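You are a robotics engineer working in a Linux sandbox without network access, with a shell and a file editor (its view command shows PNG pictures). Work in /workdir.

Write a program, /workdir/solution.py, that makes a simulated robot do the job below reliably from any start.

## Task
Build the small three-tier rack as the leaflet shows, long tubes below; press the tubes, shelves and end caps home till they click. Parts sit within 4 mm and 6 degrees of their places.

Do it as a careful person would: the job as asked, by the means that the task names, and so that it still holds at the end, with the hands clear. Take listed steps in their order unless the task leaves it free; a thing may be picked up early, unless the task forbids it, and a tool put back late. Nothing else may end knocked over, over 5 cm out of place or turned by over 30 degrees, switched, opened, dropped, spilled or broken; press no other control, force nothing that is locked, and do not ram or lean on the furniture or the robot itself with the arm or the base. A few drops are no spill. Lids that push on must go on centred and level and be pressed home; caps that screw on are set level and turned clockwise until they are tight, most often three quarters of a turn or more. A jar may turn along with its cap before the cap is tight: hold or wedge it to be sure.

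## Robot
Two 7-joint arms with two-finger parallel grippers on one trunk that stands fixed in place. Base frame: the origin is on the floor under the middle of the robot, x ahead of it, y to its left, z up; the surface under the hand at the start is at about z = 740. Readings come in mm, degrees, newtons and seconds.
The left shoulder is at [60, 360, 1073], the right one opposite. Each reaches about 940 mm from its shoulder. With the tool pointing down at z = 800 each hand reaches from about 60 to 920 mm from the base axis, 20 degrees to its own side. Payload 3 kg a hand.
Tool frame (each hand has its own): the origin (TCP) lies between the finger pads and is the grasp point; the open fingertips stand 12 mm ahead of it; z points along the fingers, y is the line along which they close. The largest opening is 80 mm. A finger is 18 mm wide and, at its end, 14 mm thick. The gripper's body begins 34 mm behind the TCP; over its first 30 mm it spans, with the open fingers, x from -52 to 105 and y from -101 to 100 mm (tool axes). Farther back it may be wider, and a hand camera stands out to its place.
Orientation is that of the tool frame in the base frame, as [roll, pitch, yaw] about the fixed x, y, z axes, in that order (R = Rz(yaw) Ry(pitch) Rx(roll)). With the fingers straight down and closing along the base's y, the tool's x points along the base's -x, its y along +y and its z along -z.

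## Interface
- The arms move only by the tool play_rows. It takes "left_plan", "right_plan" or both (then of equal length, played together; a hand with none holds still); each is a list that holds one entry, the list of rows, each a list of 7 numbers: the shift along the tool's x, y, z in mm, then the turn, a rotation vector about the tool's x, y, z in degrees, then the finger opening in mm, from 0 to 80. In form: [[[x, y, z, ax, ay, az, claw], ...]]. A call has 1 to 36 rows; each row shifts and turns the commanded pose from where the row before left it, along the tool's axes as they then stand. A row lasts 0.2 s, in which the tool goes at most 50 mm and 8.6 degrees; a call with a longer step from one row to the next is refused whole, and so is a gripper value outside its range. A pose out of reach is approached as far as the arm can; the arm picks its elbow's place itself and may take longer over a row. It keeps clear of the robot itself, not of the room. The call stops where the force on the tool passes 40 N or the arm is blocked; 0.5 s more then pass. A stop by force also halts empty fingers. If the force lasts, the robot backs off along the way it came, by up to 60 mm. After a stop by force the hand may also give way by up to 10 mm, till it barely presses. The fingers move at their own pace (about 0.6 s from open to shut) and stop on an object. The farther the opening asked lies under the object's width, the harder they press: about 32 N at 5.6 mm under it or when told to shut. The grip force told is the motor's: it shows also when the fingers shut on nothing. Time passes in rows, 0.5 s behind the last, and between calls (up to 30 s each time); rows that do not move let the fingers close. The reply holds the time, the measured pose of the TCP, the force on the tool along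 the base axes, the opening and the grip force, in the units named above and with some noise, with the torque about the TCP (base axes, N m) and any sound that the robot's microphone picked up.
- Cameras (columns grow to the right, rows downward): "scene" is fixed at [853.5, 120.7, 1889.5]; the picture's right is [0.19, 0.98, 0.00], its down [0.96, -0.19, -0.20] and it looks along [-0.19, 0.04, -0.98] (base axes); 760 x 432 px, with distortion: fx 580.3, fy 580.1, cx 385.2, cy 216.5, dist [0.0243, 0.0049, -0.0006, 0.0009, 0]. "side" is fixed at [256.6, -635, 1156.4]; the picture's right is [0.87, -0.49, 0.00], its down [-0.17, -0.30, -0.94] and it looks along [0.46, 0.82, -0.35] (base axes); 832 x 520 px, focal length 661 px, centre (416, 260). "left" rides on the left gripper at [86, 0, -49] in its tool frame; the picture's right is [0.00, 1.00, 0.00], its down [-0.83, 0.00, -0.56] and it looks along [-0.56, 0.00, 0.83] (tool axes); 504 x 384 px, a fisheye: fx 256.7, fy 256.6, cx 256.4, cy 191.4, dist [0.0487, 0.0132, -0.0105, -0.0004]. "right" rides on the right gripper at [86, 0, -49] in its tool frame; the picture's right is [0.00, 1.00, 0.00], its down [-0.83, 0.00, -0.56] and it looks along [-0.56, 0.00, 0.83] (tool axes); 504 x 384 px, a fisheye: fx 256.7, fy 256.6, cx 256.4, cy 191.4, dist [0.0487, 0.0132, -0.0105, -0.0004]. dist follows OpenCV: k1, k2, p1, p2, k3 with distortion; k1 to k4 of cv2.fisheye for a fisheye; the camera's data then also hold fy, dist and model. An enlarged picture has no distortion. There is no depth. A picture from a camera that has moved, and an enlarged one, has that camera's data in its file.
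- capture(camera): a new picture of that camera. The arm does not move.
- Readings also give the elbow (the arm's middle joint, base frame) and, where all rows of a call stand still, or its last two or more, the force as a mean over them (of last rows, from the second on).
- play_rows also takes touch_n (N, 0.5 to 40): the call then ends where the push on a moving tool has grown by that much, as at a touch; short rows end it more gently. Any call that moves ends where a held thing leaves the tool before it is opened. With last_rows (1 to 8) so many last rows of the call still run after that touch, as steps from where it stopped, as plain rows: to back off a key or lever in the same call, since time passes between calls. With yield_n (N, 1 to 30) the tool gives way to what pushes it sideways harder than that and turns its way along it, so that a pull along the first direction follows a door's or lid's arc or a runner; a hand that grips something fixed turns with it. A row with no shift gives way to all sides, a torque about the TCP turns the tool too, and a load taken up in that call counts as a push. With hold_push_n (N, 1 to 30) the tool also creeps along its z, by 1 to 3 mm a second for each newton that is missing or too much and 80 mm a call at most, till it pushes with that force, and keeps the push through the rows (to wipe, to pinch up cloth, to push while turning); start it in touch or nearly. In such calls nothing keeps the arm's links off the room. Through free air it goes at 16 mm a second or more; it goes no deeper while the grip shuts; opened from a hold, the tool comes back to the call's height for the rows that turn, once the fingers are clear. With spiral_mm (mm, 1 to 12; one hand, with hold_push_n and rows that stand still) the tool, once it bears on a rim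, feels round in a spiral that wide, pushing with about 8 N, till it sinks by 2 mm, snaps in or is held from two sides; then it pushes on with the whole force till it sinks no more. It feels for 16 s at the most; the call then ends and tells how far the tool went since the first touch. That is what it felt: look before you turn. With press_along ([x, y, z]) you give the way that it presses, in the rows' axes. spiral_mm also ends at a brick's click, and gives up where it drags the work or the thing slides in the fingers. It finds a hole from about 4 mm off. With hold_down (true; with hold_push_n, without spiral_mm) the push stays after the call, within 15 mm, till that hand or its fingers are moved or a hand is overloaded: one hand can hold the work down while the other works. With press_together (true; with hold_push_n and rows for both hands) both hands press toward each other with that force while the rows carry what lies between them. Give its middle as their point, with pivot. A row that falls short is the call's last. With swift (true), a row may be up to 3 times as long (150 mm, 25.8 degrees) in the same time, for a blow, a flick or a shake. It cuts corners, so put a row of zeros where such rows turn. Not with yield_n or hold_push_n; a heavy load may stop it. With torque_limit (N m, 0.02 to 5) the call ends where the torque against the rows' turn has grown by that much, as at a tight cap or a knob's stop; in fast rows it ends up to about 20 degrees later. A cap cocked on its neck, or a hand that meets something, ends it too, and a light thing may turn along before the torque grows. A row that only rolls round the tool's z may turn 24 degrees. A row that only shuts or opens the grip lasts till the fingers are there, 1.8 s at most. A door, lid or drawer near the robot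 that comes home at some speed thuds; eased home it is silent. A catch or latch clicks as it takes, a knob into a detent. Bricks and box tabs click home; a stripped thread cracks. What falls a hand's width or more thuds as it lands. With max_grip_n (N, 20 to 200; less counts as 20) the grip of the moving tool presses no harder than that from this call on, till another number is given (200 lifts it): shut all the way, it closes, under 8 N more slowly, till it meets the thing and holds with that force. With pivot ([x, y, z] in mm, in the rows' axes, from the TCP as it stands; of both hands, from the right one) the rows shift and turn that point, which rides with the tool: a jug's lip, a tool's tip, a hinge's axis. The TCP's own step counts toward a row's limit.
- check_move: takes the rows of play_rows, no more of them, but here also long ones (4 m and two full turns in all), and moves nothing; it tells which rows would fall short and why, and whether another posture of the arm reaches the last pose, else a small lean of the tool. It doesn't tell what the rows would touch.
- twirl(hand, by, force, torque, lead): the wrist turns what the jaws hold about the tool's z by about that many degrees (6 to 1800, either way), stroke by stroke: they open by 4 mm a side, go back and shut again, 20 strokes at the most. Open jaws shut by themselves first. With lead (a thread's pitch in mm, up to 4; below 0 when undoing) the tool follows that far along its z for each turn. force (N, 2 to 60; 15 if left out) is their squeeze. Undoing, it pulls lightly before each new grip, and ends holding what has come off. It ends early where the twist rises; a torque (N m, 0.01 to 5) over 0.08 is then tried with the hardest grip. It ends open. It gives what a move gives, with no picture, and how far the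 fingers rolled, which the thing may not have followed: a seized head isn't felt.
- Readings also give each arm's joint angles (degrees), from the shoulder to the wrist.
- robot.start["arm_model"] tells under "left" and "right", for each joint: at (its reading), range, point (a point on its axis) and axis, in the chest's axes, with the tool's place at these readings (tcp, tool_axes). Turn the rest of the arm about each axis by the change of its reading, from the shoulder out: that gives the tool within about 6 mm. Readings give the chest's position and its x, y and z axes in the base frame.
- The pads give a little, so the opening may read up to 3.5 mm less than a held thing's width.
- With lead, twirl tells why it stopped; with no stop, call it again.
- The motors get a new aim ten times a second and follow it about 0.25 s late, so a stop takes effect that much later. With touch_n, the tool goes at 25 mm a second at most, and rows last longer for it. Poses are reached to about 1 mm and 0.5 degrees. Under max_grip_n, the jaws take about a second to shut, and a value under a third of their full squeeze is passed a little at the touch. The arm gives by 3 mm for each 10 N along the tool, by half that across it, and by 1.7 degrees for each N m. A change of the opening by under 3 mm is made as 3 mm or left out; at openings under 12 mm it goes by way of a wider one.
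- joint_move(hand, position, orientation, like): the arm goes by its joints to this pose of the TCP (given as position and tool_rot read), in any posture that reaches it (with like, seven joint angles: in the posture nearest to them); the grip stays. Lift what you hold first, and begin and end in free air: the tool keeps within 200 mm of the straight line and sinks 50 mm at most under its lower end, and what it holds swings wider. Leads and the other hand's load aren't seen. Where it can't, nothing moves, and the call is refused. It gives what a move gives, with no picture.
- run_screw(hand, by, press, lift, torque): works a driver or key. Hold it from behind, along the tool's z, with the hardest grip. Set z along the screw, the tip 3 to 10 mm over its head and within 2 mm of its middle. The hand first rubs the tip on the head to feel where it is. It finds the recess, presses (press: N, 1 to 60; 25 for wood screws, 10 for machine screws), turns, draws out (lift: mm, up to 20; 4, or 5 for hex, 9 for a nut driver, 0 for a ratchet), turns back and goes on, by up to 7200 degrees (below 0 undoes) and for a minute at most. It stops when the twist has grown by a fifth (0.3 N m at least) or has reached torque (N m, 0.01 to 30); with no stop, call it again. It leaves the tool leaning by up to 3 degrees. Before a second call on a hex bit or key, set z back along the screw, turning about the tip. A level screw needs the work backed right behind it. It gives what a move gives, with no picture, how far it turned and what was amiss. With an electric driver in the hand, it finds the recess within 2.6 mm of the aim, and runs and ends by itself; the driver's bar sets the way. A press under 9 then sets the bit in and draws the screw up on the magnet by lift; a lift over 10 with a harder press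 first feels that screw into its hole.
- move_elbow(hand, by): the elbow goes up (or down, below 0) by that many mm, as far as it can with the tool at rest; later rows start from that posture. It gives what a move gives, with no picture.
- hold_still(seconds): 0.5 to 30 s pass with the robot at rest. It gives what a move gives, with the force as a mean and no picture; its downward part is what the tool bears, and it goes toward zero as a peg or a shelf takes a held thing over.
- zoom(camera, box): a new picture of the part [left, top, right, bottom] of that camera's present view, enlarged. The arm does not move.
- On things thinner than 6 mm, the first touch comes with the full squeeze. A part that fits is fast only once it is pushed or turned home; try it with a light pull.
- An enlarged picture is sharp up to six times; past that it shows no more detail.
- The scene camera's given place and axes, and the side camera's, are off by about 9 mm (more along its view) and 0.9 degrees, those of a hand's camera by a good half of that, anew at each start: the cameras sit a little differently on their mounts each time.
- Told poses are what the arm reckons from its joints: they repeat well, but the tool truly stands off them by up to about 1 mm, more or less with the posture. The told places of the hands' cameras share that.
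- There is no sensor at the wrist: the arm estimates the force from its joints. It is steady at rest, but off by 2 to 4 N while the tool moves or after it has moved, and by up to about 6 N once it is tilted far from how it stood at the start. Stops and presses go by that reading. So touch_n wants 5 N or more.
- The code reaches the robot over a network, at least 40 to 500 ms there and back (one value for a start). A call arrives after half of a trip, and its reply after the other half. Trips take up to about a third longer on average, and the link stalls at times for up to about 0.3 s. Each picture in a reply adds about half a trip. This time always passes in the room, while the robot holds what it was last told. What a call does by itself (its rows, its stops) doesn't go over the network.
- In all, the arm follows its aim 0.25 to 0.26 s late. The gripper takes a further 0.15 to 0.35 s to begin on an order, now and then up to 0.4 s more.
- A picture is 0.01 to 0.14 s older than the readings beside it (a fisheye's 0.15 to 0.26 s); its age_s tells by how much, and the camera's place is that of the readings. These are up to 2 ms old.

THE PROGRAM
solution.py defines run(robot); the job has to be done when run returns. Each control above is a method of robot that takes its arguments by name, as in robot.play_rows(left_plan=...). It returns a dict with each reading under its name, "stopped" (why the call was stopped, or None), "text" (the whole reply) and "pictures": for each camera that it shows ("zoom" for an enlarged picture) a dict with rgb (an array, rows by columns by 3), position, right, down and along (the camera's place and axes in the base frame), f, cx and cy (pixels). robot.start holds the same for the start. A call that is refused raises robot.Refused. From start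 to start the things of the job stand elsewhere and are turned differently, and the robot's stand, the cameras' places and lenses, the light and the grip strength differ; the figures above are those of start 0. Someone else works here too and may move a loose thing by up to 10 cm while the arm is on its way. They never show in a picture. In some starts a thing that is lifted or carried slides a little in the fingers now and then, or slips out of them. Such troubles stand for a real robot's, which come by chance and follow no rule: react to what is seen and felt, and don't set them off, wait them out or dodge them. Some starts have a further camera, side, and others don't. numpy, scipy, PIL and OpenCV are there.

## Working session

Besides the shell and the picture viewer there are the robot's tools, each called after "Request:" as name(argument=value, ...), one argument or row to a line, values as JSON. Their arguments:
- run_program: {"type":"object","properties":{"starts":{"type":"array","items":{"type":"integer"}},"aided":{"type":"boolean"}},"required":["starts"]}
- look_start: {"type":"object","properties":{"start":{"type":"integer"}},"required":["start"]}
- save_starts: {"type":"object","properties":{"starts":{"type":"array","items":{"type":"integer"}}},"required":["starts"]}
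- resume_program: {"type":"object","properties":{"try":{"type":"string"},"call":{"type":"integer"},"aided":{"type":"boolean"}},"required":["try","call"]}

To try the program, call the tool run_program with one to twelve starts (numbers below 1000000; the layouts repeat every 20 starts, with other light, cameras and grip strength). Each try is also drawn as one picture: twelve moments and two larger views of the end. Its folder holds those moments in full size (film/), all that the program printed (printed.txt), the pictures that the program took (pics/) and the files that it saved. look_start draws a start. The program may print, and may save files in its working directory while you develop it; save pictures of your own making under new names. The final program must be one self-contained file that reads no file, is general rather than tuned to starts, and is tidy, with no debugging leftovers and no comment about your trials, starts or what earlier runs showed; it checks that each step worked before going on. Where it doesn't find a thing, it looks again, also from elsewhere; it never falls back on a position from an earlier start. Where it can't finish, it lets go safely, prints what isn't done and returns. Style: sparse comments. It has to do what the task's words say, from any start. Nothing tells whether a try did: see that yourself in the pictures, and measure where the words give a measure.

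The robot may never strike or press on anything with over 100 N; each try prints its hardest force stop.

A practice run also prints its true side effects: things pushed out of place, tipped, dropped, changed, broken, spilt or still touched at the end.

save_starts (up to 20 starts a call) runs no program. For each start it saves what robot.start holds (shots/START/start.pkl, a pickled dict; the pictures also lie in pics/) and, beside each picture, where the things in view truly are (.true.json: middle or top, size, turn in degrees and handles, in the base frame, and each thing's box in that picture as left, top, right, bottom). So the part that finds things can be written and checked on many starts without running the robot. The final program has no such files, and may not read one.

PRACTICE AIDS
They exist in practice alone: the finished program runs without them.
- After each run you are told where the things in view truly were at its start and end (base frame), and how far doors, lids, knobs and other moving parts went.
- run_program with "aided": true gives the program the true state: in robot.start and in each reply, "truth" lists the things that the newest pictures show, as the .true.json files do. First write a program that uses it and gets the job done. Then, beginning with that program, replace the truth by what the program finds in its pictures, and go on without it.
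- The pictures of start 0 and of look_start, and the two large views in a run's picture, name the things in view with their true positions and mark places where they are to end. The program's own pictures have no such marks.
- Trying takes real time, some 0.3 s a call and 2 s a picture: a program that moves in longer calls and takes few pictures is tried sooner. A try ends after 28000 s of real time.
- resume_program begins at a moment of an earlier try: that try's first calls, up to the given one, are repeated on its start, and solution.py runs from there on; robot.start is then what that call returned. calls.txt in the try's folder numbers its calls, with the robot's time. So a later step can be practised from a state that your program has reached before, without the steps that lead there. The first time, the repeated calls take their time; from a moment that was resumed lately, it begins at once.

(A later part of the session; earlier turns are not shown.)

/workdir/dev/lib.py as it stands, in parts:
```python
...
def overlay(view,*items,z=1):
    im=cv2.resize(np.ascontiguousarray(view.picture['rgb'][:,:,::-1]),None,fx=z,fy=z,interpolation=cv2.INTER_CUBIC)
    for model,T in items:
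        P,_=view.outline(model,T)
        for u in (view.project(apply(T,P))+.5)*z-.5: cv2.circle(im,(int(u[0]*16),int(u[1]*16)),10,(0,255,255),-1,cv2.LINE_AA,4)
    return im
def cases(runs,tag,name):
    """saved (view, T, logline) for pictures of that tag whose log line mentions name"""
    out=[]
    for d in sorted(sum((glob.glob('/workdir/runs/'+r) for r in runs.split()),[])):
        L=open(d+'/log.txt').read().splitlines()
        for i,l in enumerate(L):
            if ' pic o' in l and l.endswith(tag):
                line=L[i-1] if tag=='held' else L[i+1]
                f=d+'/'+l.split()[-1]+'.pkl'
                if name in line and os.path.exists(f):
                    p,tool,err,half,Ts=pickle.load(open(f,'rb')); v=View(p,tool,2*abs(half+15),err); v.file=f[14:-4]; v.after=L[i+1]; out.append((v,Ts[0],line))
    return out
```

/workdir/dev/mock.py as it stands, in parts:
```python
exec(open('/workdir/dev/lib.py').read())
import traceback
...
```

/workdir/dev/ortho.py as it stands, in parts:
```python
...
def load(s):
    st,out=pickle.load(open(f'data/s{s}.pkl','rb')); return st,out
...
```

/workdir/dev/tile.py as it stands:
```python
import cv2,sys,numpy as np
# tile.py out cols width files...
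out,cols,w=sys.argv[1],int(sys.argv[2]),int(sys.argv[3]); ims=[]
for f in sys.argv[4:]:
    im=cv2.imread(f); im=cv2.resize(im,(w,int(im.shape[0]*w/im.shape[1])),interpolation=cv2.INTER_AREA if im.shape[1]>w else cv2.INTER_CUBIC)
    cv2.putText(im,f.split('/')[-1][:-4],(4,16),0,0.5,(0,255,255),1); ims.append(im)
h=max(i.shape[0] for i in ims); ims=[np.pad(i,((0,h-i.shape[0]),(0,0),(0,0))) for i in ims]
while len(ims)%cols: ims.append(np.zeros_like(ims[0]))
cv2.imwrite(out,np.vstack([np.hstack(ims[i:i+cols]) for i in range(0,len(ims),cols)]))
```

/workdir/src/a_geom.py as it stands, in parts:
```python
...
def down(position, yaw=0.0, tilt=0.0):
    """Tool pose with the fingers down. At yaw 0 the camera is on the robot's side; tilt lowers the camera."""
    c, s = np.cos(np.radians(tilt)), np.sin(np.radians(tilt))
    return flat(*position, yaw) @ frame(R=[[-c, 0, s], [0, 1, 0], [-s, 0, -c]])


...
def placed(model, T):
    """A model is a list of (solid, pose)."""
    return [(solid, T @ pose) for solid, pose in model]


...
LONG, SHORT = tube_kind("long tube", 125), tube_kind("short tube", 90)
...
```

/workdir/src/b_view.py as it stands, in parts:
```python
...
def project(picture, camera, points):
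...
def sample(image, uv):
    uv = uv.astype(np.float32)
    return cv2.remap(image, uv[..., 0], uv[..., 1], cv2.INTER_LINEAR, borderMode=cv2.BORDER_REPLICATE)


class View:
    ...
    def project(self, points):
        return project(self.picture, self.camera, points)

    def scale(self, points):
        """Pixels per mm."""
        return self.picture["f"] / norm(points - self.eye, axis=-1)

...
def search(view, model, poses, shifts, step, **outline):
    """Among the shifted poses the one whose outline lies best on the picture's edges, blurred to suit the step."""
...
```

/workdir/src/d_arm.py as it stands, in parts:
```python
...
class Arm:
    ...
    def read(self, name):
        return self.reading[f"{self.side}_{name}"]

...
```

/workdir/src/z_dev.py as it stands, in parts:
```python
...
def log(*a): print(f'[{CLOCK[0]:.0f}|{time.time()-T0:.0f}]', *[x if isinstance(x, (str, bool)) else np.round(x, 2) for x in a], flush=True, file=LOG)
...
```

```bash
cd /workdir; sed -n 153,163p runs/029_start74/log.txt | cut -c1-420; sed -n 477,482p runs/029_start74/log.txt | cut -c1-220; ls runs/029_start74/*pick.jpg | tail -5; tail -30 runs/029_start74/printed.txt | cut -c1-200
```

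```text
[320|486]    pic o022_held
[320|486]    true -
[326|493] PICK end cap left [361.33 300.56] 13.87 170.0 8.0  ASIDE
[333|498]    straight left [  -9.2    0.4   20.3  166.9   -0.2   21.  -179.1] 20.3 [ 0.09 -0.53 -0.11 -0.03  0.   -0.2 ]
[336|500]    pic o023_pick
[336|500] seen end cap 0.79 [361.   299.62 740.18] -0.0 [-0.33 -0.94  0.16] T[ 1.   0.4 -0.2] tilt 0/0.0 dyaw -39
[339|502]    .. left [361.3 299.7 754.1] [ 0.41 -0.13  0.87  0.13  0.2   0.2 ] [1.3 0.3 0.6] 41.9 stopped in row 6 (left hand): the force on the tool passed its limit at 40 N (the readings {'stopped in row 6 (left hand)': 'the force on the tool passed its limit at 40 N (the readings are from after the stop); the commanded pose is now the measured one'} 
[345|508]    .. left [434.2 289.  830.1] [   8.22  255.96  -15.8   -20.36   -0.39 -148.9 ] [-0.8 -0.7  0.3] 0.0 stopped in row 9 (left hand): the held thing left the tool; the commanded pose is now the  {'stopped in row 9 (left hand)': 'the held thing left the tool; the commanded pose is now the measured one'} 
[345|508] TROUBLE the end cap left the fingers
[351|513]    straight left [-38.  -19.3  33.4 129.5   9.3  79.1  -9.8] 1.2 [ 0.11  0.    0.43 -0.14 -0.1   0.2 ]
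[375|534]    .. right [ 641.9  -90.2 1098.3] [-1.9  -0.2   1.74  0.5  -0.3   0.2 ] [ 0.4 -0.4  0.2] 30.2   
[836|952] PICK end cap left [434.51 303.07] 0.65 -10.0 0.0  
[840|955]    straight left [ 28.5   2.9 -19.1 160.1   3.2  17.4  -3.5] -6.9 [ 0.08 -0.12  0.3  -0.1  -0.1  -0.  ]
[843|956]    pic o098_pick
[843|956] seen end cap 0.3 [440.39 299.71 740.01] 0.0 [ 5.88 -3.36 -0.02] T[-6.4  1.3  2. ] tilt 135/0.0 dyaw 48
[843|956] TROUBLE the end cap isn't where it was
[872|977]    straight right [ 12.9  -5.2  17.7 118.3   7.7  77.2  27.8] -3.7 [-0.04 -0.   -0.31 -0.    0.2  -0.  ]
runs/029_start74/o107_pick.jpg
runs/029_start74/o110_pick.jpg
runs/029_start74/o113_pick.jpg
runs/029_start74/o116_pick.jpg
runs/029_start74/o119_pick.jpg
Trouble: the side panel left the fingers
Trouble: the end cap left the fingers
The long tube was pressed, but no click was heard.
Trouble: the end cap isn't where it was
Trouble: the end cap isn't where it was
Trouble: the fingers missed the end cap
Trouble: the end cap isn't where it was
Trouble: the fingers missed the end cap
Stopped: too many troubles. Not fitted: end cap
```

```bash
cd /workdir; grep -h "passed its limit" runs/029_*/log.txt -B3 | cut -c1-260
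```

```text
[538|664]    true T[-1.4 -0.4 -0.7] tilt 0/0.2 dyaw 1
[538|664] level 0.18 2.29
[538|664] DONE blue shelf 11
[549|677]    .. left [526.9  33.9 910.6] [ -1.42  -0.34 -19.6    0.1   -0.3    0.1 ] [ 1.5  0.9 -3. ] 6.6 stopped in row 16 (left hand): the force on the tool passed its limit at 40 N (the reading {'heard': 'snap', 'stopped in row 16 (left hand)': 'the force o
--
[524|693]    true T[-0.5 -0.4 -0.3] tilt 0/0.2 dyaw -1
[524|693] level 0.22 1.74
[524|693] DONE blue shelf 11
[535|702]    .. left [512.8  93.6 912. ] [ -1.53  -0.97 -21.     0.2   -0.1    0.1 ] [ 0.1 -0.8  1.2] 0.0 stopped in row 15 (left hand): the force on the tool passed its limit at 40 N (the reading {'heard': 'snap', 'stopped in row 15 (left hand)': 'the force o
--
[333|498]    straight left [  -9.2    0.4   20.3  166.9   -0.2   21.  -179.1] 20.3 [ 0.09 -0.53 -0.11 -0.03  0.   -0.2 ]
[336|500]    pic o023_pick
[336|500] seen end cap 0.79 [361.   299.62 740.18] -0.0 [-0.33 -0.94  0.16] T[ 1.   0.4 -0.2] tilt 0/0.0 dyaw -39
[339|502]    .. left [361.3 299.7 754.1] [ 0.41 -0.13  0.87  0.13  0.2   0.2 ] [1.3 0.3 0.6] 41.9 stopped in row 6 (left hand): the force on the tool passed its limit at 40 N (the readings {'stopped in row 6 (left hand)': 'the force on the tool passed its limi
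```

```bash
cd /workdir; python3 dev/tile.py /tmp/a.jpg 3 420 runs/029_start74/o098_pick.jpg runs/029_start74/o110_pick.jpg runs/029_start74/o113_pick.jpg runs/029_start65/o028_held.jpg runs/029_start74/o027_held.jpg runs/029_start65/o025_held.jpg
```

```text
(no output)
```

View /tmp/a.jpg

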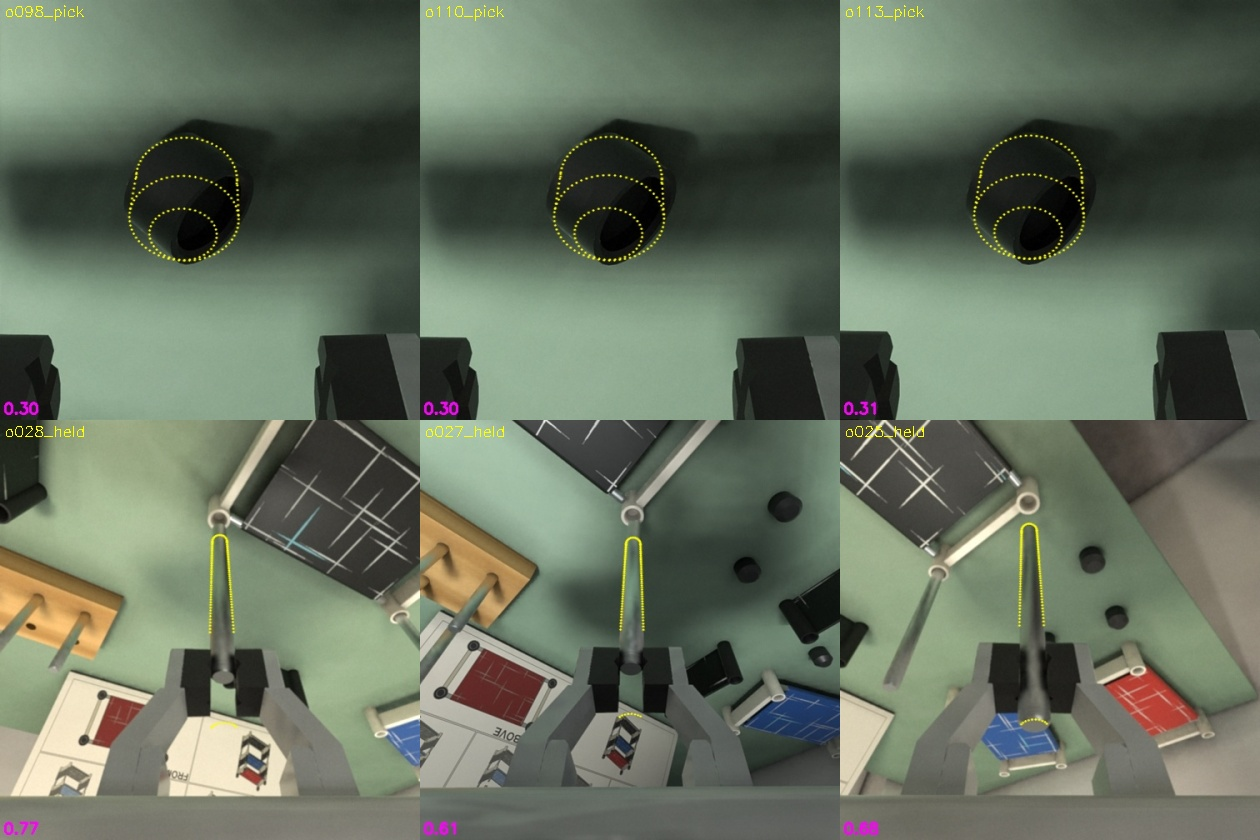

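```bash
cd /workdir; cat > dev/t_tube.py <<'EOF'
exec(open('/workdir/dev/lib.py').read())
import re
C=cases('029_start65 029_start74','held','tube')
for v,T,line in C:
    print(v.file, line[line.index('held'):][:130], v.after[-50:])
EOF
python3 dev/t_tube.py; grep -h "] press " runs/02[89]_*/log.txt | awk '{print $3}' | sort | uniq -c; grep -h "] pressed " runs/02[89]_*/log.txt | awk '{print $3}' | sort | uniq -c; grep -h "] down " runs/029_*/log.txt | awk '{printf "%s/%s ", $3,$4}'
```

```text
029_start65/o022_held held long tube 0.85 [-0.38 -0.22  0.12  0.1  -0.3   0.  ] or 0.55 [-12.19  -0.19  11.38   0.01  13.85  -0.  ] 2|431]    true T[ 1.1  0.6 -0.6] tilt 0/0.6 dyaw 0
029_start65/o025_held held long tube 0.68 [-0.71 -0.17  0.17  0.   -0.07 -0.  ] or 0.72 [-1.52 -0.15  9.11 -0.17 -1.92 -0.  ] [298|453]    true T[1.  1.2 0.2] tilt 0/0.1 dyaw 1
029_start65/o028_held held long tube 0.77 [-0.44  0.04  1.09  0.42 -0.64  0.  ] or 0.63 [-11.75   0.2   12.23   0.52  12.28  -0.05] |474]    true T[ 0.6  0.6 18.5] tilt 0/0.6 dyaw -7
029_start65/o030_held held long tube 0.76 [-0.25  0.03  1.21  0.34 -0.14  0.  ] or 0.52 [-12.32  -0.03  12.04   0.14  11.34  -0.01] |482]    true T[ 0.7  0.2 18.4] tilt 1/0.4 dyaw -7
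029_start65/o032_held held long tube 0.71 [-0.15  0.02  1.67  0.25 -0.07  0.  ] or 0.64 [-10.68   0.14  12.13   0.17  14.21  -0.02] |491]    true T[ 1.2  0.1 17.4] tilt 1/0.2 dyaw -7
029_start65/o034_held held long tube 0.76 [-0.27  0.06  1.35  0.36 -0.37  0.  ] or 0.59 [-10.6    0.2   11.92   0.39  14.63  -0.05] |501]    true T[ 1.4  0.5 17.2] tilt 1/0.3 dyaw -7
029_start65/o036_held held long tube 0.8 [-0.09  0.    0.82  0.39  0.22 -0.  ] or 0.64 [-12.2   -0.06  11.71   0.15  14.    -0.02] |510]    true T[ 1.4  0.5 18.3] tilt 2/0.9 dyaw -7
029_start65/o038_held held long tube 0.77 [ 0.22  0.2   1.56  0.88 -0.43  0.  ] or 0.73 [-5.12  0.19  6.76  0.78  1.31 -0.  ] |520]    true T[ 2.   0.1 17.3] tilt 2/0.5 dyaw -7
029_start65/o041_held held long tube 0.79 [-0.11 -0.04  0.21  0.61  0.53 -0.  ] or 0.64 [-11.55   0.11  10.3    0.75  12.78  -0.08] |539]    true T[ 1.6  0.3 12.4] tilt 3/1.1 dyaw -7
029_start65/o043_held held long tube 0.78 [ 0.26 -0.2   0.4   0.48  1.26 -0.  ] or 0.73 [-11.78   0.06  10.29   0.8   14.52  -0.1 ] 385|549]    true T[1.6 0.7 8. ] tilt 4/0.8 dyaw -7
029_start65/o045_held held long tube 0.79 [ 0.51  0.05 -0.12  0.36  1.74 -0.  ] or 0.66 [-10.15   0.3   10.34   0.67  14.94  -0.08] 393|560]    true T[2.1 0.3 8.6] tilt 4/0.5 dyaw -7
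029_start65/o047_held held long tube 0.8 [ 0.76 -0.05  0.23  0.41  1.78 -0.  ] or 0.72 [-11.74  -0.01  11.88   0.47  15.99  -0.07] 401|570]    true T[2.3 0.1 7.1] tilt 4/0.1 dyaw -6
029_start65/o049_held held long tube 0.61 [ 0.37 -0.13 -0.41  0.21  1.55 -0.  ] or 0.76 [-11.52   0.05  12.03   0.5   16.12  -0.07] |581]    true T[ 4.4 -0.2  8.4] tilt 5/0.3 dyaw -6
029_start65/o051_held held long tube 0.7 [ 0.88 -0.09  0.12  0.13  2.04 -0.  ] or 0.73 [-11.96   0.05  11.65   0.32  15.72  -0.04] |593]    true T[ 4.  -0.3  7.8] tilt 6/0.7 dyaw -6
029_start65/o054_held held long tube 0.57 [ 1.11 -0.08 -0.09  0.03  2.12 -0.  ] or 0.82 [-1.5   0.08 10.79  0.32  9.81 -0.03] |612]    true T[ 1.4  0.6 -2.9] tilt 7/8.0 dyaw -6
029_start65/o056_held held long tube 0.58 [ 0.91 -0.3  -0.31 -0.01  1.6  -0.  ] or 0.72 [-9.8   0.11 11.69  0.49 13.74 -0.06] 431|615]    true T[5.  0.3 7.2] tilt 1/8.1 dyaw -6
029_start65/o058_held held long tube 0.58 [ 1.18 -0.32  0.27  0.11  2.   -0.  ] or 0.79 [-7.33 -0.13 10.1   0.41 13.86 -0.05] 619]    true T[ 4.   0.2 -1.3] tilt 7/12.1 dyaw -6
029_start65/o060_held held long tube 0.69 [ 1.52 -0.18 -0.01  0.19  2.49 -0.  ] or 0.82 [-3.87  0.12 11.7   0.52  9.88 -0.04] 35|622]    true T[4.4 0.2 7.4] tilt 5/11.2 dyaw -6
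029_start65/o062_held held long tube 0.63 [ 0.98 -0.21 -0.31 -0.03  2.42 -0.  ] or 0.82 [-7.5   0.11 10.55  0.39 15.8  -0.05] 443|631]    true T[5.4 0.3 7.9] tilt 6/0.2 dyaw -6
029_start65/o064_held held long tube 0.52 [ 0.53 -0.41 -0.45 -0.03  1.55 -0.  ] or 0.61 [-8.83 -0.16 11.59  0.45 16.06 -0.06] 451|639]    true T[7.3 0.  7.7] tilt 7/1.3 dyaw -6
029_start65/o066_held held long tube 0.55 [ 1.09 -0.2  -0.15  0.04  2.24 -0.  ] or 0.82 [-5.25  0.12 11.12  0.54 12.18 -0.06] 641]    true T[ 4.7  0.2 -2.9] tilt 8/10.6 dyaw -6
029_start65/o068_held held long tube 0.59 [ 1.39 -0.26 -0.22  0.07  2.39 -0.  ] or 0.24 [ 11.58  -0.45 -10.11  -0.4  -14.53  -0.06] 455|644]    true T[5.7 0.5 6.8] tilt 2/9.5 dyaw -6
029_start65/o070_held held long tube 0.55 [ 1.01 -0.48 -0.37  0.04  2.3  -0.  ] or 0.75 [-9.75 -0.17 11.65  0.49 16.03 -0.07] 457|647]    true T[6.2 0.3 7.7] tilt 7/0.3 dyaw -6
029_start65/o073_held held long tube 0.75 [ 0.01  0.21 -0.19  0.13 -0.26  0.  ] or 0.56 [-10.13   0.25  -1.3    0.09  14.39  -0.01] 0|677]    true T[ 0.3 -0.3  0.6] tilt 0/0.3 dyaw 0
029_start65/o090_held held short tube 0.68 [-0.33 -0.08  0.11  0.06 -0.26  0.  ] or 0.69 [-7.59  0.24  4.42  0.15  3.46 -0.01] |786]    true T[ 1.1 -0.1  0.2] tilt 0/0.2 dyaw -0
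029_start65/o093_held held short tube 0.56 [-0.57  0.16 -0.31 -0.04 -0.23  0.  ] or 0.32 [ -4.15   0.03   6.53  -0.15 -19.91  -0.03] [672|806]    true T[1.3 0.4 0.1] tilt 0/0.3 dyaw 0
029_start65/o096_held held short tube 0.78 [-0.37  0.17  0.08 -0.03 -0.15 -0.  ] or 0.42 [-8.79  0.06  4.86  0.48 20.04 -0.08] 8|828]    true T[ 0.9  0.9 -0.6] tilt 0/0.4 dyaw 0
029_start65/o099_held held short tube 0.91 [-0.14  0.13  0.14  0.08 -0.08  0.  ] or 0.5 [-8.25 -0.06  4.84  0.61 20.48 -0.11] |852]    true T[ 0.8 -0.1  0.4] tilt 0/0.4 dyaw -0
029_start74/o027_held held long tube 0.61 [-0.85 -0.08 -0.12 -0.14 -2.23 -0.  ] or 0.64 [ 12.41   0.22  -9.02   0.33 -16.52   0.05] |572]    true T[ 3.9 -0.1 20.6] tilt 1/2.4 dyaw -6
029_start74/o029_held held long tube 0.43 [-0.54 -0.19  0.22  0.34 -0.9  -0.  ] or 0.68 [ 12.28  -0.02 -11.82   0.45 -15.02   0.06] 575]    true T[ 0.7 -0.  33.5] tilt 2/12.9 dyaw -6
029_start74/o031_held held long tube 0.35 [-0.09 -0.5   0.12 -0.36 -0.32 -0.01] or 0.43 [ 7.32 -0.35 11.88 -0.36 -7.22 -0.03] 78]    true T[ 1.4 -0.2 20.3] tilt 15/14.6 dyaw -5
029_start74/o033_held held long tube 0.58 [-0.86 -0.15  0.37  0.17 -2.05 -0.  ] or 0.72 [ 10.71  -0.05  -9.08   0.39 -14.77   0.05] |582]    true T[ 3.4  0.2 20.3] tilt 1/1.7 dyaw -7
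029_start74/o035_held held long tube 0.54 [-0.89 -0.39 -0.71  0.27 -1.03 -0.  ] or 0.62 [ 11.53  -0.05 -11.58   0.78 -16.2    0.12] |591]    true T[ 3.4 -0.9 15. ] tilt 3/1.2 dyaw -6
029_start74/o037_held held long tube 0.61 [-1.03 -0.35 -0.15  0.42 -1.48 -0.  ] or 0.6 [ 12.86  -0.01  -8.85   0.77 -18.14   0.13] |600]    true T[ 5.5 -0.4  9. ] tilt 3/0.8 dyaw -6
029_start74/o039_held held long tube 0.56 [-0.66 -0.25 -0.53  0.41 -0.35 -0.  ] or 0.59 [ 12.91   0.1  -11.79   0.8  -16.71   0.13] |610]    true T[ 4.5 -1.1  9.8] tilt 5/1.4 dyaw -7
029_start74/o041_held held long tube 0.6 [-0.17 -0.4   0.77  0.43 -1.23 -0.  ] or 0.57 [ 13.    -0.25 -10.71   0.58 -17.62   0.1 ] |612]    true T[ 5.  -0.6  8. ] tilt 3/1.4 dyaw -7
029_start74/o043_held held long tube 0.59 [-0.68 -0.28 -0.47  0.45 -1.36 -0.  ] or 0.67 [ 12.97   0.15 -11.73   0.88 -16.23   0.14] |615]    true T[ 5.  -0.4 10.1] tilt 5/0.3 dyaw -6
029_start74/o045_held held long tube 0.7 [-0.54 -0.27 -0.79  0.72 -1.01  0.  ] or 0.45 [ 13.28  -0.22 -11.86   0.59 -15.98   0.09] |626]    true T[ 6.3 -0.1  9.7] tilt 6/0.4 dyaw -7
029_start74/o047_held held long tube 0.73 [-0.18 -0.31 -0.39  0.69 -0.28 -0.  ] or 0.57 [ 12.78  -0.19 -10.66   0.65 -13.92   0.09] |633]    true T[ 6.6 -0.6  9.1] tilt 6/0.7 dyaw -7
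029_start74/o050_held held long tube 0.86 [ 0.58 -0.14 -0.19 -0.08  0.05 -0.  ] or 0.9 [ 1.84 -0.11 -2.99 -0.14  0.09 -0.  ] |660]    true T[ 1.1  0.7 -0.2] tilt 0/0.4 dyaw -0
029_start74/o053_held held long tube 0.79 [ 0.49 -0.11 -0.03 -0.19  0.05  0.  ] or 0.68 [ 11.66   0.15 -11.73   0.71 -17.67   0.11] |678]    true T[ 2.6 -0.4 -0.2] tilt 0/0.1 dyaw -1
029_start74/o056_held held long tube 0.9 [ 0.4  -0.19 -0.21  0.09  0.31 -0.01] or 0.89 [-1.34 -0.22 -1.79  0.06  1.73 -0.01] |695]    true T[ 2.2 -0.8  0.1] tilt 0/0.5 dyaw -0
029_start74/o073_held held short tube 0.9 [ 0.32 -0.22 -0.01  0.07  0.1  -0.  ] or 0.87 [-0.2  -0.15 -6.87 -0.05  3.92  0.  ] 9|794]    true T[ 0.9  1.3 -0. ] tilt 0/0.3 dyaw 1
029_start74/o076_held held short tube 0.82 [ 0.23 -0.14  0.25 -0.22  0.3   0.  ] or 0.76 [-8.72 -0.31  0.13 -0.31  7.99  0.02] |812]    true T[ 1.2  0.9 -1.4] tilt 0/0.5 dyaw -0
029_start74/o079_held held short tube 0.9 [ 0.2  -0.3  -0.43  0.1   0.06  0.  ] or 0.48 [ 10.47  -0.14  11.75   0.14 -13.65   0.02] |831]    true T[ 1.8 -1.1  0.5] tilt 0/0.2 dyaw -0
029_start74/o082_held held short tube 0.88 [ 0.25 -0.38 -0.15 -0.07 -0.18 -0.01] or 0.93 [ 5.12 -0.02 -3.99  0.06 -1.94  0.  ] [733|856]    true T[0.4 0.5 0.4] tilt 0/0.4 dyaw 0
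      2 False
    172 True
      4 False
     29 True
0.75/0.95 0.86/1.55 0.85/1.38 0.85/1.57 0.83/1.64 0.82/-0.2 0.83/-0.3 0.77/2.35 0.76/-0.08 0.84/-0.92 0.83/-0.44 0.83/-0.52 0.74/0.27 0.78/-0.81 0.75/-0.26 0.82/-0.1 0.8/-0.48 0.82/0.75 0.83/-0.07 0.83/-0.1 0.7/-0.57 0.66/-0.08 0.68/0.47 0.67/-0.04 0.81/1.24 0.78/-0.19 0.82/-0.17 0.78/-0.63 0.8/0.69 0.86/-0.58 0.83/0.07 0.9/-0.63 0.8/-0.12 0.77/1.0 0.74/1.19 0.79/1.24 0.72/-1.78 0.83/0.61 0.77/0.41 0.8/1.61 0.66/1.67 0.52/1.12 0.77/1.96 0.81/1.21 0.76/0.05 0.83/0.68 0.85/0.94 
```

```bash
cd /workdir; cat > dev/t_tube.py <<'EOF'
exec(open('/workdir/dev/lib.py').read())
C=cases('029_*','held','tube')
import random; random.seed(1)
sel=[c for c in C if c[0].file in ('029_start65/o028_held','029_start65/o043_held','029_start74/o027_held','029_start74/o037_held')]+random.sample([c for c in C if '65/' not in c[0].file and '74/' not in c[0].file],14)
ims=[]
for v,T,line in sel:
    im=overlay(v,z=2); u=v.project(v.tool[:3,3])*2
    x0,y0=int(u[0]-110),int(u[1]-150); im=cv2.copyMakeBorder(im,0,400,0,0,0)
    c=im[y0:y0+400,x0:x0+220].copy(); cv2.putText(c,v.file[9:16],(2,14),0,.5,(0,255,255),1); ims.append(c)
cv2.imwrite('/tmp/a.jpg',np.vstack([np.hstack(ims[i:i+6]) for i in (0,6,12)]))
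print(len(C), sel[0][0].image.shape, sel[0][0].scale(sel[0][0].tool[:3,3]))
EOF
python3 dev/t_tube.py
```

```text
126 (504, 504, 3) 3.195456168929481
```

View /tmp/a.jpg

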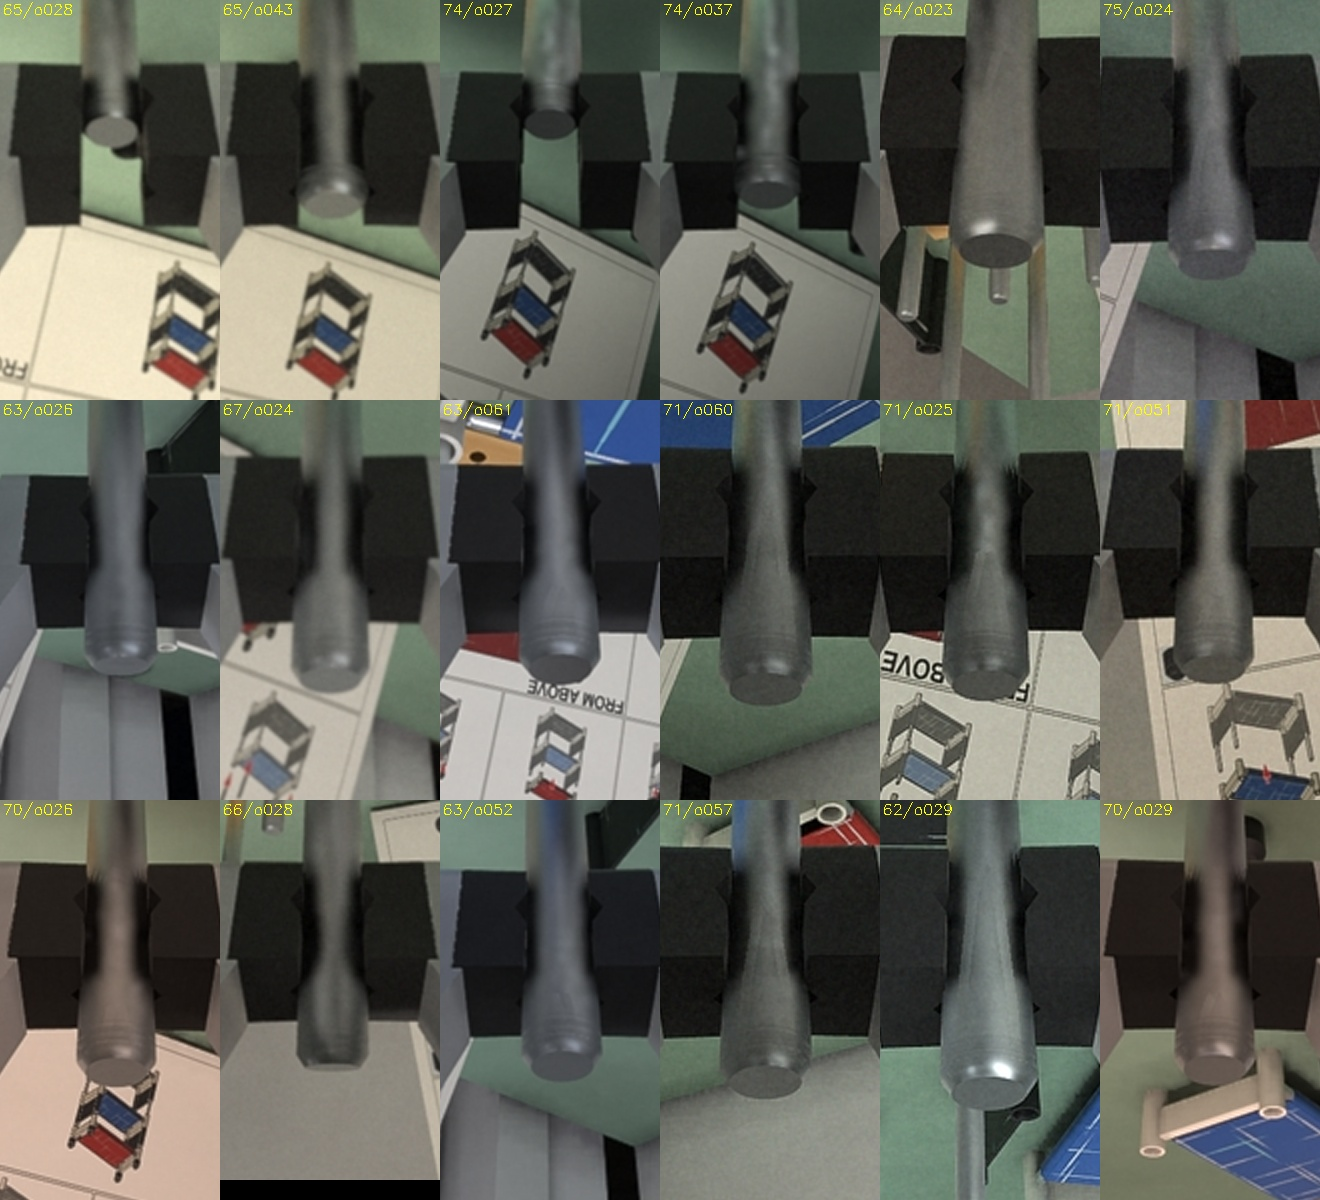

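```bash
cd /workdir; cat > dev/t_tube.py <<'EOF'
exec(open('/workdir/dev/lib.py').read())
C=cases('029_*','held','tube')
import random; random.seed(1)
sel=[c for c in C if c[0].file in ('029_start65/o028_held','029_start65/o043_held','029_start74/o027_held','029_start74/o037_held')]+random.sample([c for c in C if '65/' not in c[0].file and '74/' not in c[0].file],14)
ims=[]
for v,T,line in sel[4:10]:
    kind=LONG if 'long' in line else SHORT
    p=pickle.load(open('/workdir/runs/'+v.file+'.pkl','rb'))
    print(p[3], [ (b.lo,b.hi) for b,_ in v.gripper][1])
    model=placed(kind.model, inv(down((0,0,kind.height-15),90,0)))
    im=overlay(v,(model,T),z=3); u=v.project(v.tool[:3,3])*3
    x0,y0=int(u[0]-110),int(u[1]-50); im=cv2.copyMakeBorder(im,0,400,0,0,0)
    c=im[y0:y0+400,x0:x0+220].copy(); cv2.putText(c,v.file[9:16],(2,14),0,.5,(0,255,255),1); ims.append(c)
cv2.imwrite('/tmp/a.jpg',np.hstack(ims))
EOF
python3 dev/t_tube.py
```

```text
-19.7 (array([-10. , -19.7, -12. ]), array([10. , -4.7, 12. ]))
-19.6 (array([-10. , -19.6, -12. ]), array([10. , -4.6, 12. ]))
-19.7 (array([-10. , -19.7, -12. ]), array([10. , -4.7, 12. ]))
-19.6 (array([-10. , -19.6, -12. ]), array([10. , -4.6, 12. ]))
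-19.7 (array([-10. , -19.7, -12. ]), array([10. , -4.7, 12. ]))
-19.7 (array([-10. , -19.7, -12. ]), array([10. , -4.7, 12. ]))
```

View /tmp/a.jpg

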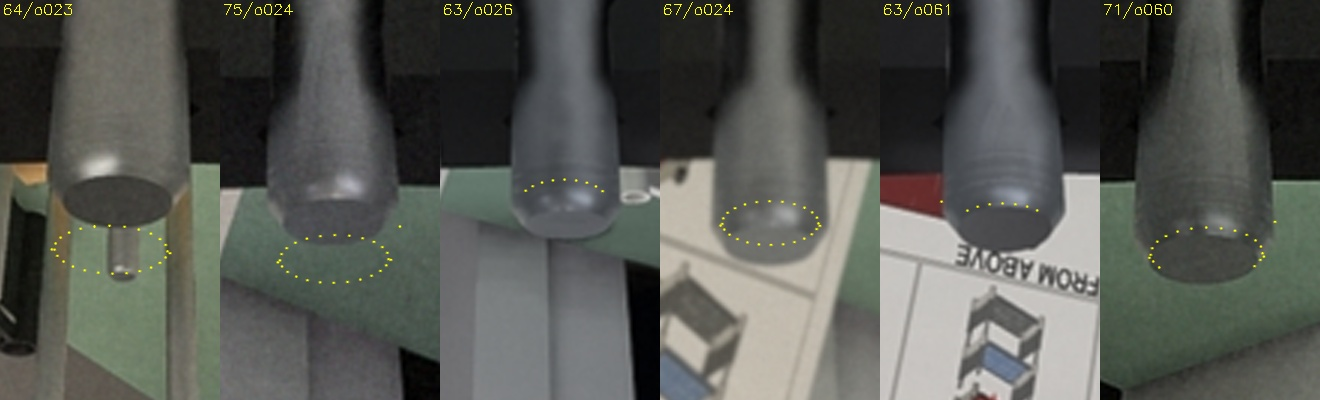

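```bash
cd /workdir; cat > /tmp/g.py <<'EOF'
import glob,re
import numpy as np
for f in sorted(glob.glob('/workdir/runs/02[6-9]_*/log.txt')):
    L=open(f).read().splitlines()
    for i,l in enumerate(L):
        if '] held ' in l and 'tube' not in l:
            a=re.findall(r'\[([-\d. e]+)\]',l[l.index('held'):]); t=[x for x in L[i:i+3] if ' true ' in x]
            v=np.array(a[0].split(),float); m=re.search(r'T\[([-\d. ]+)\]',t[0]) if t else None
            tv=np.array(m.group(1).split(),float) if m else np.zeros(3)
            q=re.search(r'([\d.]+) \[.* or ([\d.]+)',l[l.index('held'):])
            if np.abs(v[:3]).max()>2 or abs(v[4])>2.5 or np.abs(tv).max()>3 or (q and float(q.group(2))>float(q.group(1))+.1): print(f[14:25],l[l.index('held')+5:][:125],t[0][-42:] if t else '')
EOF
python3 /tmp/g.py; grep -h -B1 "left the fingers" runs/02[6-9]_*/log.txt | grep -v TROUBLE | cut -c1-110
```

```text
028_start60 end cap 0.44 [ 1.09 -0.52 -1.07  0.11  1.75 -0.  ] or 0.53 [ 1.28 -0.52 -1.27  0.09  3.29 -0.  ] e T[-30.8 -96.9  37.1] tilt 0/3.0 dyaw -31
028_start60 side panel 0.4 [ 0.68 -0.23 -0.51  0.55  0.66 -0.56] or 0.6 [ 1.32 -0.47  0.02 -0.04 -0.31 -0.43] ]    true T[-0. -0.  0.] tilt 0/0.2 dyaw 1
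028_start60 end cap 0.6 [ 1.81 -0.29 -1.07  0.08  2.71  0.  ] or 0.42 [ 3.56 -0.18 -2.49 -0.    2.2   0.  ] [207|195]    true -
028_start61 end cap 0.57 [ 2.3   0.08 -1.56  0.17 -1.59  0.  ] or 0.53 [ 2.37  0.11 -1.82 -0.01  0.79 -0.  ] [177|175]    true -
028_start61 end cap 0.31 [-1.62 -0.23  0.15 -0.02 -0.11 -0.  ] or 0.73 [ 2.18 -0.22 -3.14  0.01  3.88 -0.  ] [209|198]    true -
028_start61 end cap 0.35 [-0.23  0.07 -0.45  0.05  0.36  0.  ] or 0.72 [ 2.63  0.14 -2.88  0.05  4.25 -0.  ] [239|217]    true -
028_start61 end cap 0.17 [-1.09  0.03  0.27  0.01 -0.06 -0.  ] or 0.37 [ 10.4    0.02 -11.89  -0.47  17.11   0.07]  T[-10.1   0.1  12.2] tilt 0/17.2 dyaw -60
028_start61 end cap 0.16 [-0.25  0.22  0.    0.03 -0.29 -0.  ] or 0.61 [ 0.7  -0.13 -1.91  0.1  -1.2   0.  ] ue T[ 1.5 -0.1  1.7] tilt 17/18.5 dyaw -62
028_start68 end cap 0.5 [ 1.11  0.31 -0.91 -0.11 -1.7  -0.  ] or 0.65 [ 1.22  0.38 -1.28  0.    3.19 -0.  ] [162|169]    true -
028_start68 end cap 0.48 [ 1.41 -0.4  -0.96 -0.02 -1.85 -0.  ] or 0.54 [ 1.62 -0.36 -1.36  0.04  3.31 -0.  ] true T[-9.8 82.5 36.9] tilt 0/2.0 dyaw -26
028_start73 end cap 0.5 [ 1.2   0.64 -0.8  -0.02 -1.69  0.  ] or 0.65 [ 1.66  0.52 -1.35 -0.03  3.46  0.  ] [239|215]    true -
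028_start73 end cap 0.5 [ 0.75  0.2  -1.1  -0.05 -0.97  0.  ] or 0.64 [ 1.31  0.14 -1.66 -0.05  3.89  0.  ] [885|686]    true -
028_start73 end cap 0.43 [ 0.94  0.21 -0.64 -0.04 -0.65  0.  ] or 0.58 [ 1.22  0.22 -1.01  0.04  3.12 -0.  ] [887|688]    true -
028_start73 end cap 0.47 [-0.08 -0.4  -0.99  0.05  0.73 -0.  ] or 0.6 [-0.02 -0.43 -1.12  0.06  2.85 -0.  ] [960|755]    true -
029_start62 end cap 0.79 [0.38 0.02 0.35 0.06 0.17 0.  ] or 0.78 [0.3  0.03 0.4  0.07 0.19 0.01] T[  32.5 -101.4   40.1] tilt 0/0.2 dyaw 52
029_start63 side panel 0.79 [ 0.7   0.5  -2.02  0.16  0.09 -0.03] or 0.81 [ 0.78  0.51 -2.22  0.16  0.   -0.03]   true T[ 0.3 -1.4  2. ] tilt 0/0.3 dyaw 0
029_start63 end cap 0.62 [ 0.08 -0.42  0.94  0.17  0.15 -0.01] or 0.63 [ 0.16 -0.41  0.88  0.2   0.16 -0.01] e T[-78.    7.   34.2] tilt 0/0.1 dyaw -69
029_start63 end cap 0.71 [ 0.15 -0.51  0.63  0.04  0.14 -0.  ] or 0.7 [ 0.08 -0.51  0.68  0.04  0.14 -0.  ] ue T[-47.8 -59.7  34.7] tilt 0/0.5 dyaw 61
029_start63 end cap 0.69 [-1.17 -0.07  0.7   0.    0.28 -0.  ] or 0.69 [-1.15 -0.06  0.68  0.04  0.93 -0.  ] e T[-96.   37.1  29.7] tilt 0/0.3 dyaw -78
029_start64 end cap 0.75 [-0.22  1.02  0.92  0.    0.    0.  ] or 0.75 [-0.42  0.99  1.06  0.02 -0.02  0.  ] e T[-35.4  94.6  29.6] tilt 0/0.4 dyaw -71
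029_start65 end cap 0.77 [ 0.47 -0.57 -0.33  0.    0.63  0.  ] or 0.76 [ 0.47 -0.55 -0.34  0.07  0.62  0.  ]  true T[88.  18.2 35.6] tilt 0/0.6 dyaw 38
029_start65 end cap 0.75 [ 0.29 -0.7  -0.24  0.04  0.58 -0.  ] or 0.75 [ 0.3  -0.7  -0.25  0.01  1.04 -0.  ] ue T[ 88.2 -51.7  28.7] tilt 0/0.2 dyaw 34
029_start66 end cap 0.66 [-0.58 -0.28  1.55  0.01  0.35  0.  ] or 0.65 [-0.61 -0.28  1.57  0.02  0.94  0.  ] e T[-80.3  68.   28.3] tilt 0/0.3 dyaw -56
029_start67 side panel 0.44 [-0.17  0.27 -0.14 -0.23  0.77  0.56] or 0.66 [ 0.62  0.62 -0.29  0.28 -0.48  0.48]  true T[-0.   0.  -0.6] tilt 0/0.6 dyaw -0
029_start67 end cap 0.64 [-2.55 -0.67 -0.27  0.1   0.41 -0.01] or 0.64 [-2.76 -0.68 -0.14  0.09  0.37 -0.01]  true T[ 0.6  0.5 -1.3] tilt 0/0.3 dyaw -5
029_start69 side panel 0.54 [-0.21  0.01  2.45 -0.11  0.58  0.07] or 0.78 [-0.22  0.03  5.94 -0.2  -0.08  0.08]   true T[-0.2 -1.  -0.6] tilt 1/0.5 dyaw 0
029_start69 end cap 0.74 [-0.67  0.73  0.47 -0.15  0.97  0.  ] or 0.74 [-0.67  0.72  0.46 -0.11  1.26  0.  ] e T[-59.9  74.8  33.8] tilt 0/1.3 dyaw -13
029_start69 end cap 0.73 [-0.25  0.9   0.63 -0.01  0.56  0.  ] or 0.42 [ 11.67  -0.71 -10.16   0.13  19.78  -0.02] rue T[-98.7  35.5  29.6] tilt 0/0.6 dyaw 6
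029_start70 end cap 0.77 [ 0.02 -0.21  1.02 -0.05  0.14  0.  ] or 0.76 [ 0.06 -0.21  0.99 -0.05  0.15  0.  ] e T[-77.2 -43.9  34.4] tilt 0/0.3 dyaw -16
029_start70 side panel 0.34 [-0.11  0.38 -0.28 -0.72  0.87  0.14] or 0.49 [-2.53  0.62  6.41 -0.05  2.73  0.35]   true T[ 1.5 -1.1 -6.7] tilt 0/2.7 dyaw 0
029_start70 end cap 0.78 [-1.   -0.33  0.21  0.03 -0.12  0.  ] or 0.79 [-1.3  -0.33  0.41  0.01 -0.19  0.  ] e T[-16.3 103.1  30.9] tilt 0/0.2 dyaw -66
029_start71 end cap 0.68 [ 0.01  0.26 -0.27 -0.12  0.51  0.  ] or 0.67 [ 0.01  0.27 -0.26 -0.1   0.46  0.  ]  T[ -38.8 -103.9   34.7] tilt 0/0.5 dyaw 6
029_start71 side panel 0.8 [ 0.38 -0.21 -1.19  0.32  0.05 -0.02] or 0.42 [-12.4   -0.23   1.74   0.15  21.13  -0.1 ]   true T[-1.5  3.9  1. ] tilt 0/0.6 dyaw 4
029_start71 side panel 0.64 [ 1.76 -0.21 -1.64 -0.11  1.34 -0.11] or 0.79 [ 2.4  -0.25 -0.93 -0.09  0.09 -0.05]   true T[-1.8  0.9  0.9] tilt 0/0.1 dyaw 0
029_start72 side panel 0.63 [ 1.27 -0.32 -0.7   0.24  1.18 -0.1 ] or 0.86 [ 1.93 -0.36 -0.67  0.25 -0.23 -0.06]  true T[-0.1  0.4  0.8] tilt 0/0.6 dyaw -1
029_start72 end cap 0.75 [-0.83 -0.42 -0.18 -0.04  0.    0.  ] or 0.72 [-0.97 -0.42 -0.1  -0.03 -0.05  0.  ] e T[-15.8 101.7  30.9] tilt 0/0.2 dyaw -39
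[635|514]    .. left [ 596.4  218.9 1047.7] [-0.47 62.72 17.19 -0.09 -0.01 -6.82] [-0.2  0.6 -0.3] 0.0 stopped
--
[694|552]    .. left [ 630.7  192.6 1046. ] [-50.66  40.49  19.18  -0.1   -0.4   -0.09] [-1.2  2.6 -0.8] 0.0 s
--
[476|559]    .. left [643.7 625.4 796.3] [-0.22 -0.07  0.8  -0.1   0.1   0.  ] [ 0.1 -1.  -0.8] 0.0 stopped in
--
[227|343]    .. right [653.5 -29.4 844.1] [12.03 -8.95  1.56  0.1   0.2   0.23] [ 1.   0.9 -1.2] 0.0 stopped i
--
[814|928]    .. left [554.6 354.1 786.3] [ 0.4 -0.3  0.3 -0.  -0.   0. ] [-0.6 -0.3 -3.7] 0.0 stopped in row 3
--
[652|794]    .. right [ 664.6   -8.1 1012.3] [ 99.86 -45.95  59.09   0.39   0.27  37.7 ] [-0.4  1.1  0.8] 0.0 
--
[220|361]    .. left [614.6  96.2 847.8] [ -96.77 -151.28    0.41    0.25   -0.3    12.71] [-0.9  0.2 -1.1] 0.
--
[479|606]    .. left [653.  508.6 795.2] [ 0.07 -0.44  0.5  -0.    0.   -0.  ] [-1.3 -0.7 -0.4] 0.0 stopped in
--
[174|338]    .. right [ 654.3 -136.7  918.1] [ 25.38 105.67 -69.67  -0.04  -0.21 -42.74] [-0.4  1.2 -0.9] 0.0 
--
[345|508]    .. left [434.2 289.  830.1] [   8.22  255.96  -15.8   -20.36   -0.39 -148.9 ] [-0.8 -0.7  0.3] 0.
```

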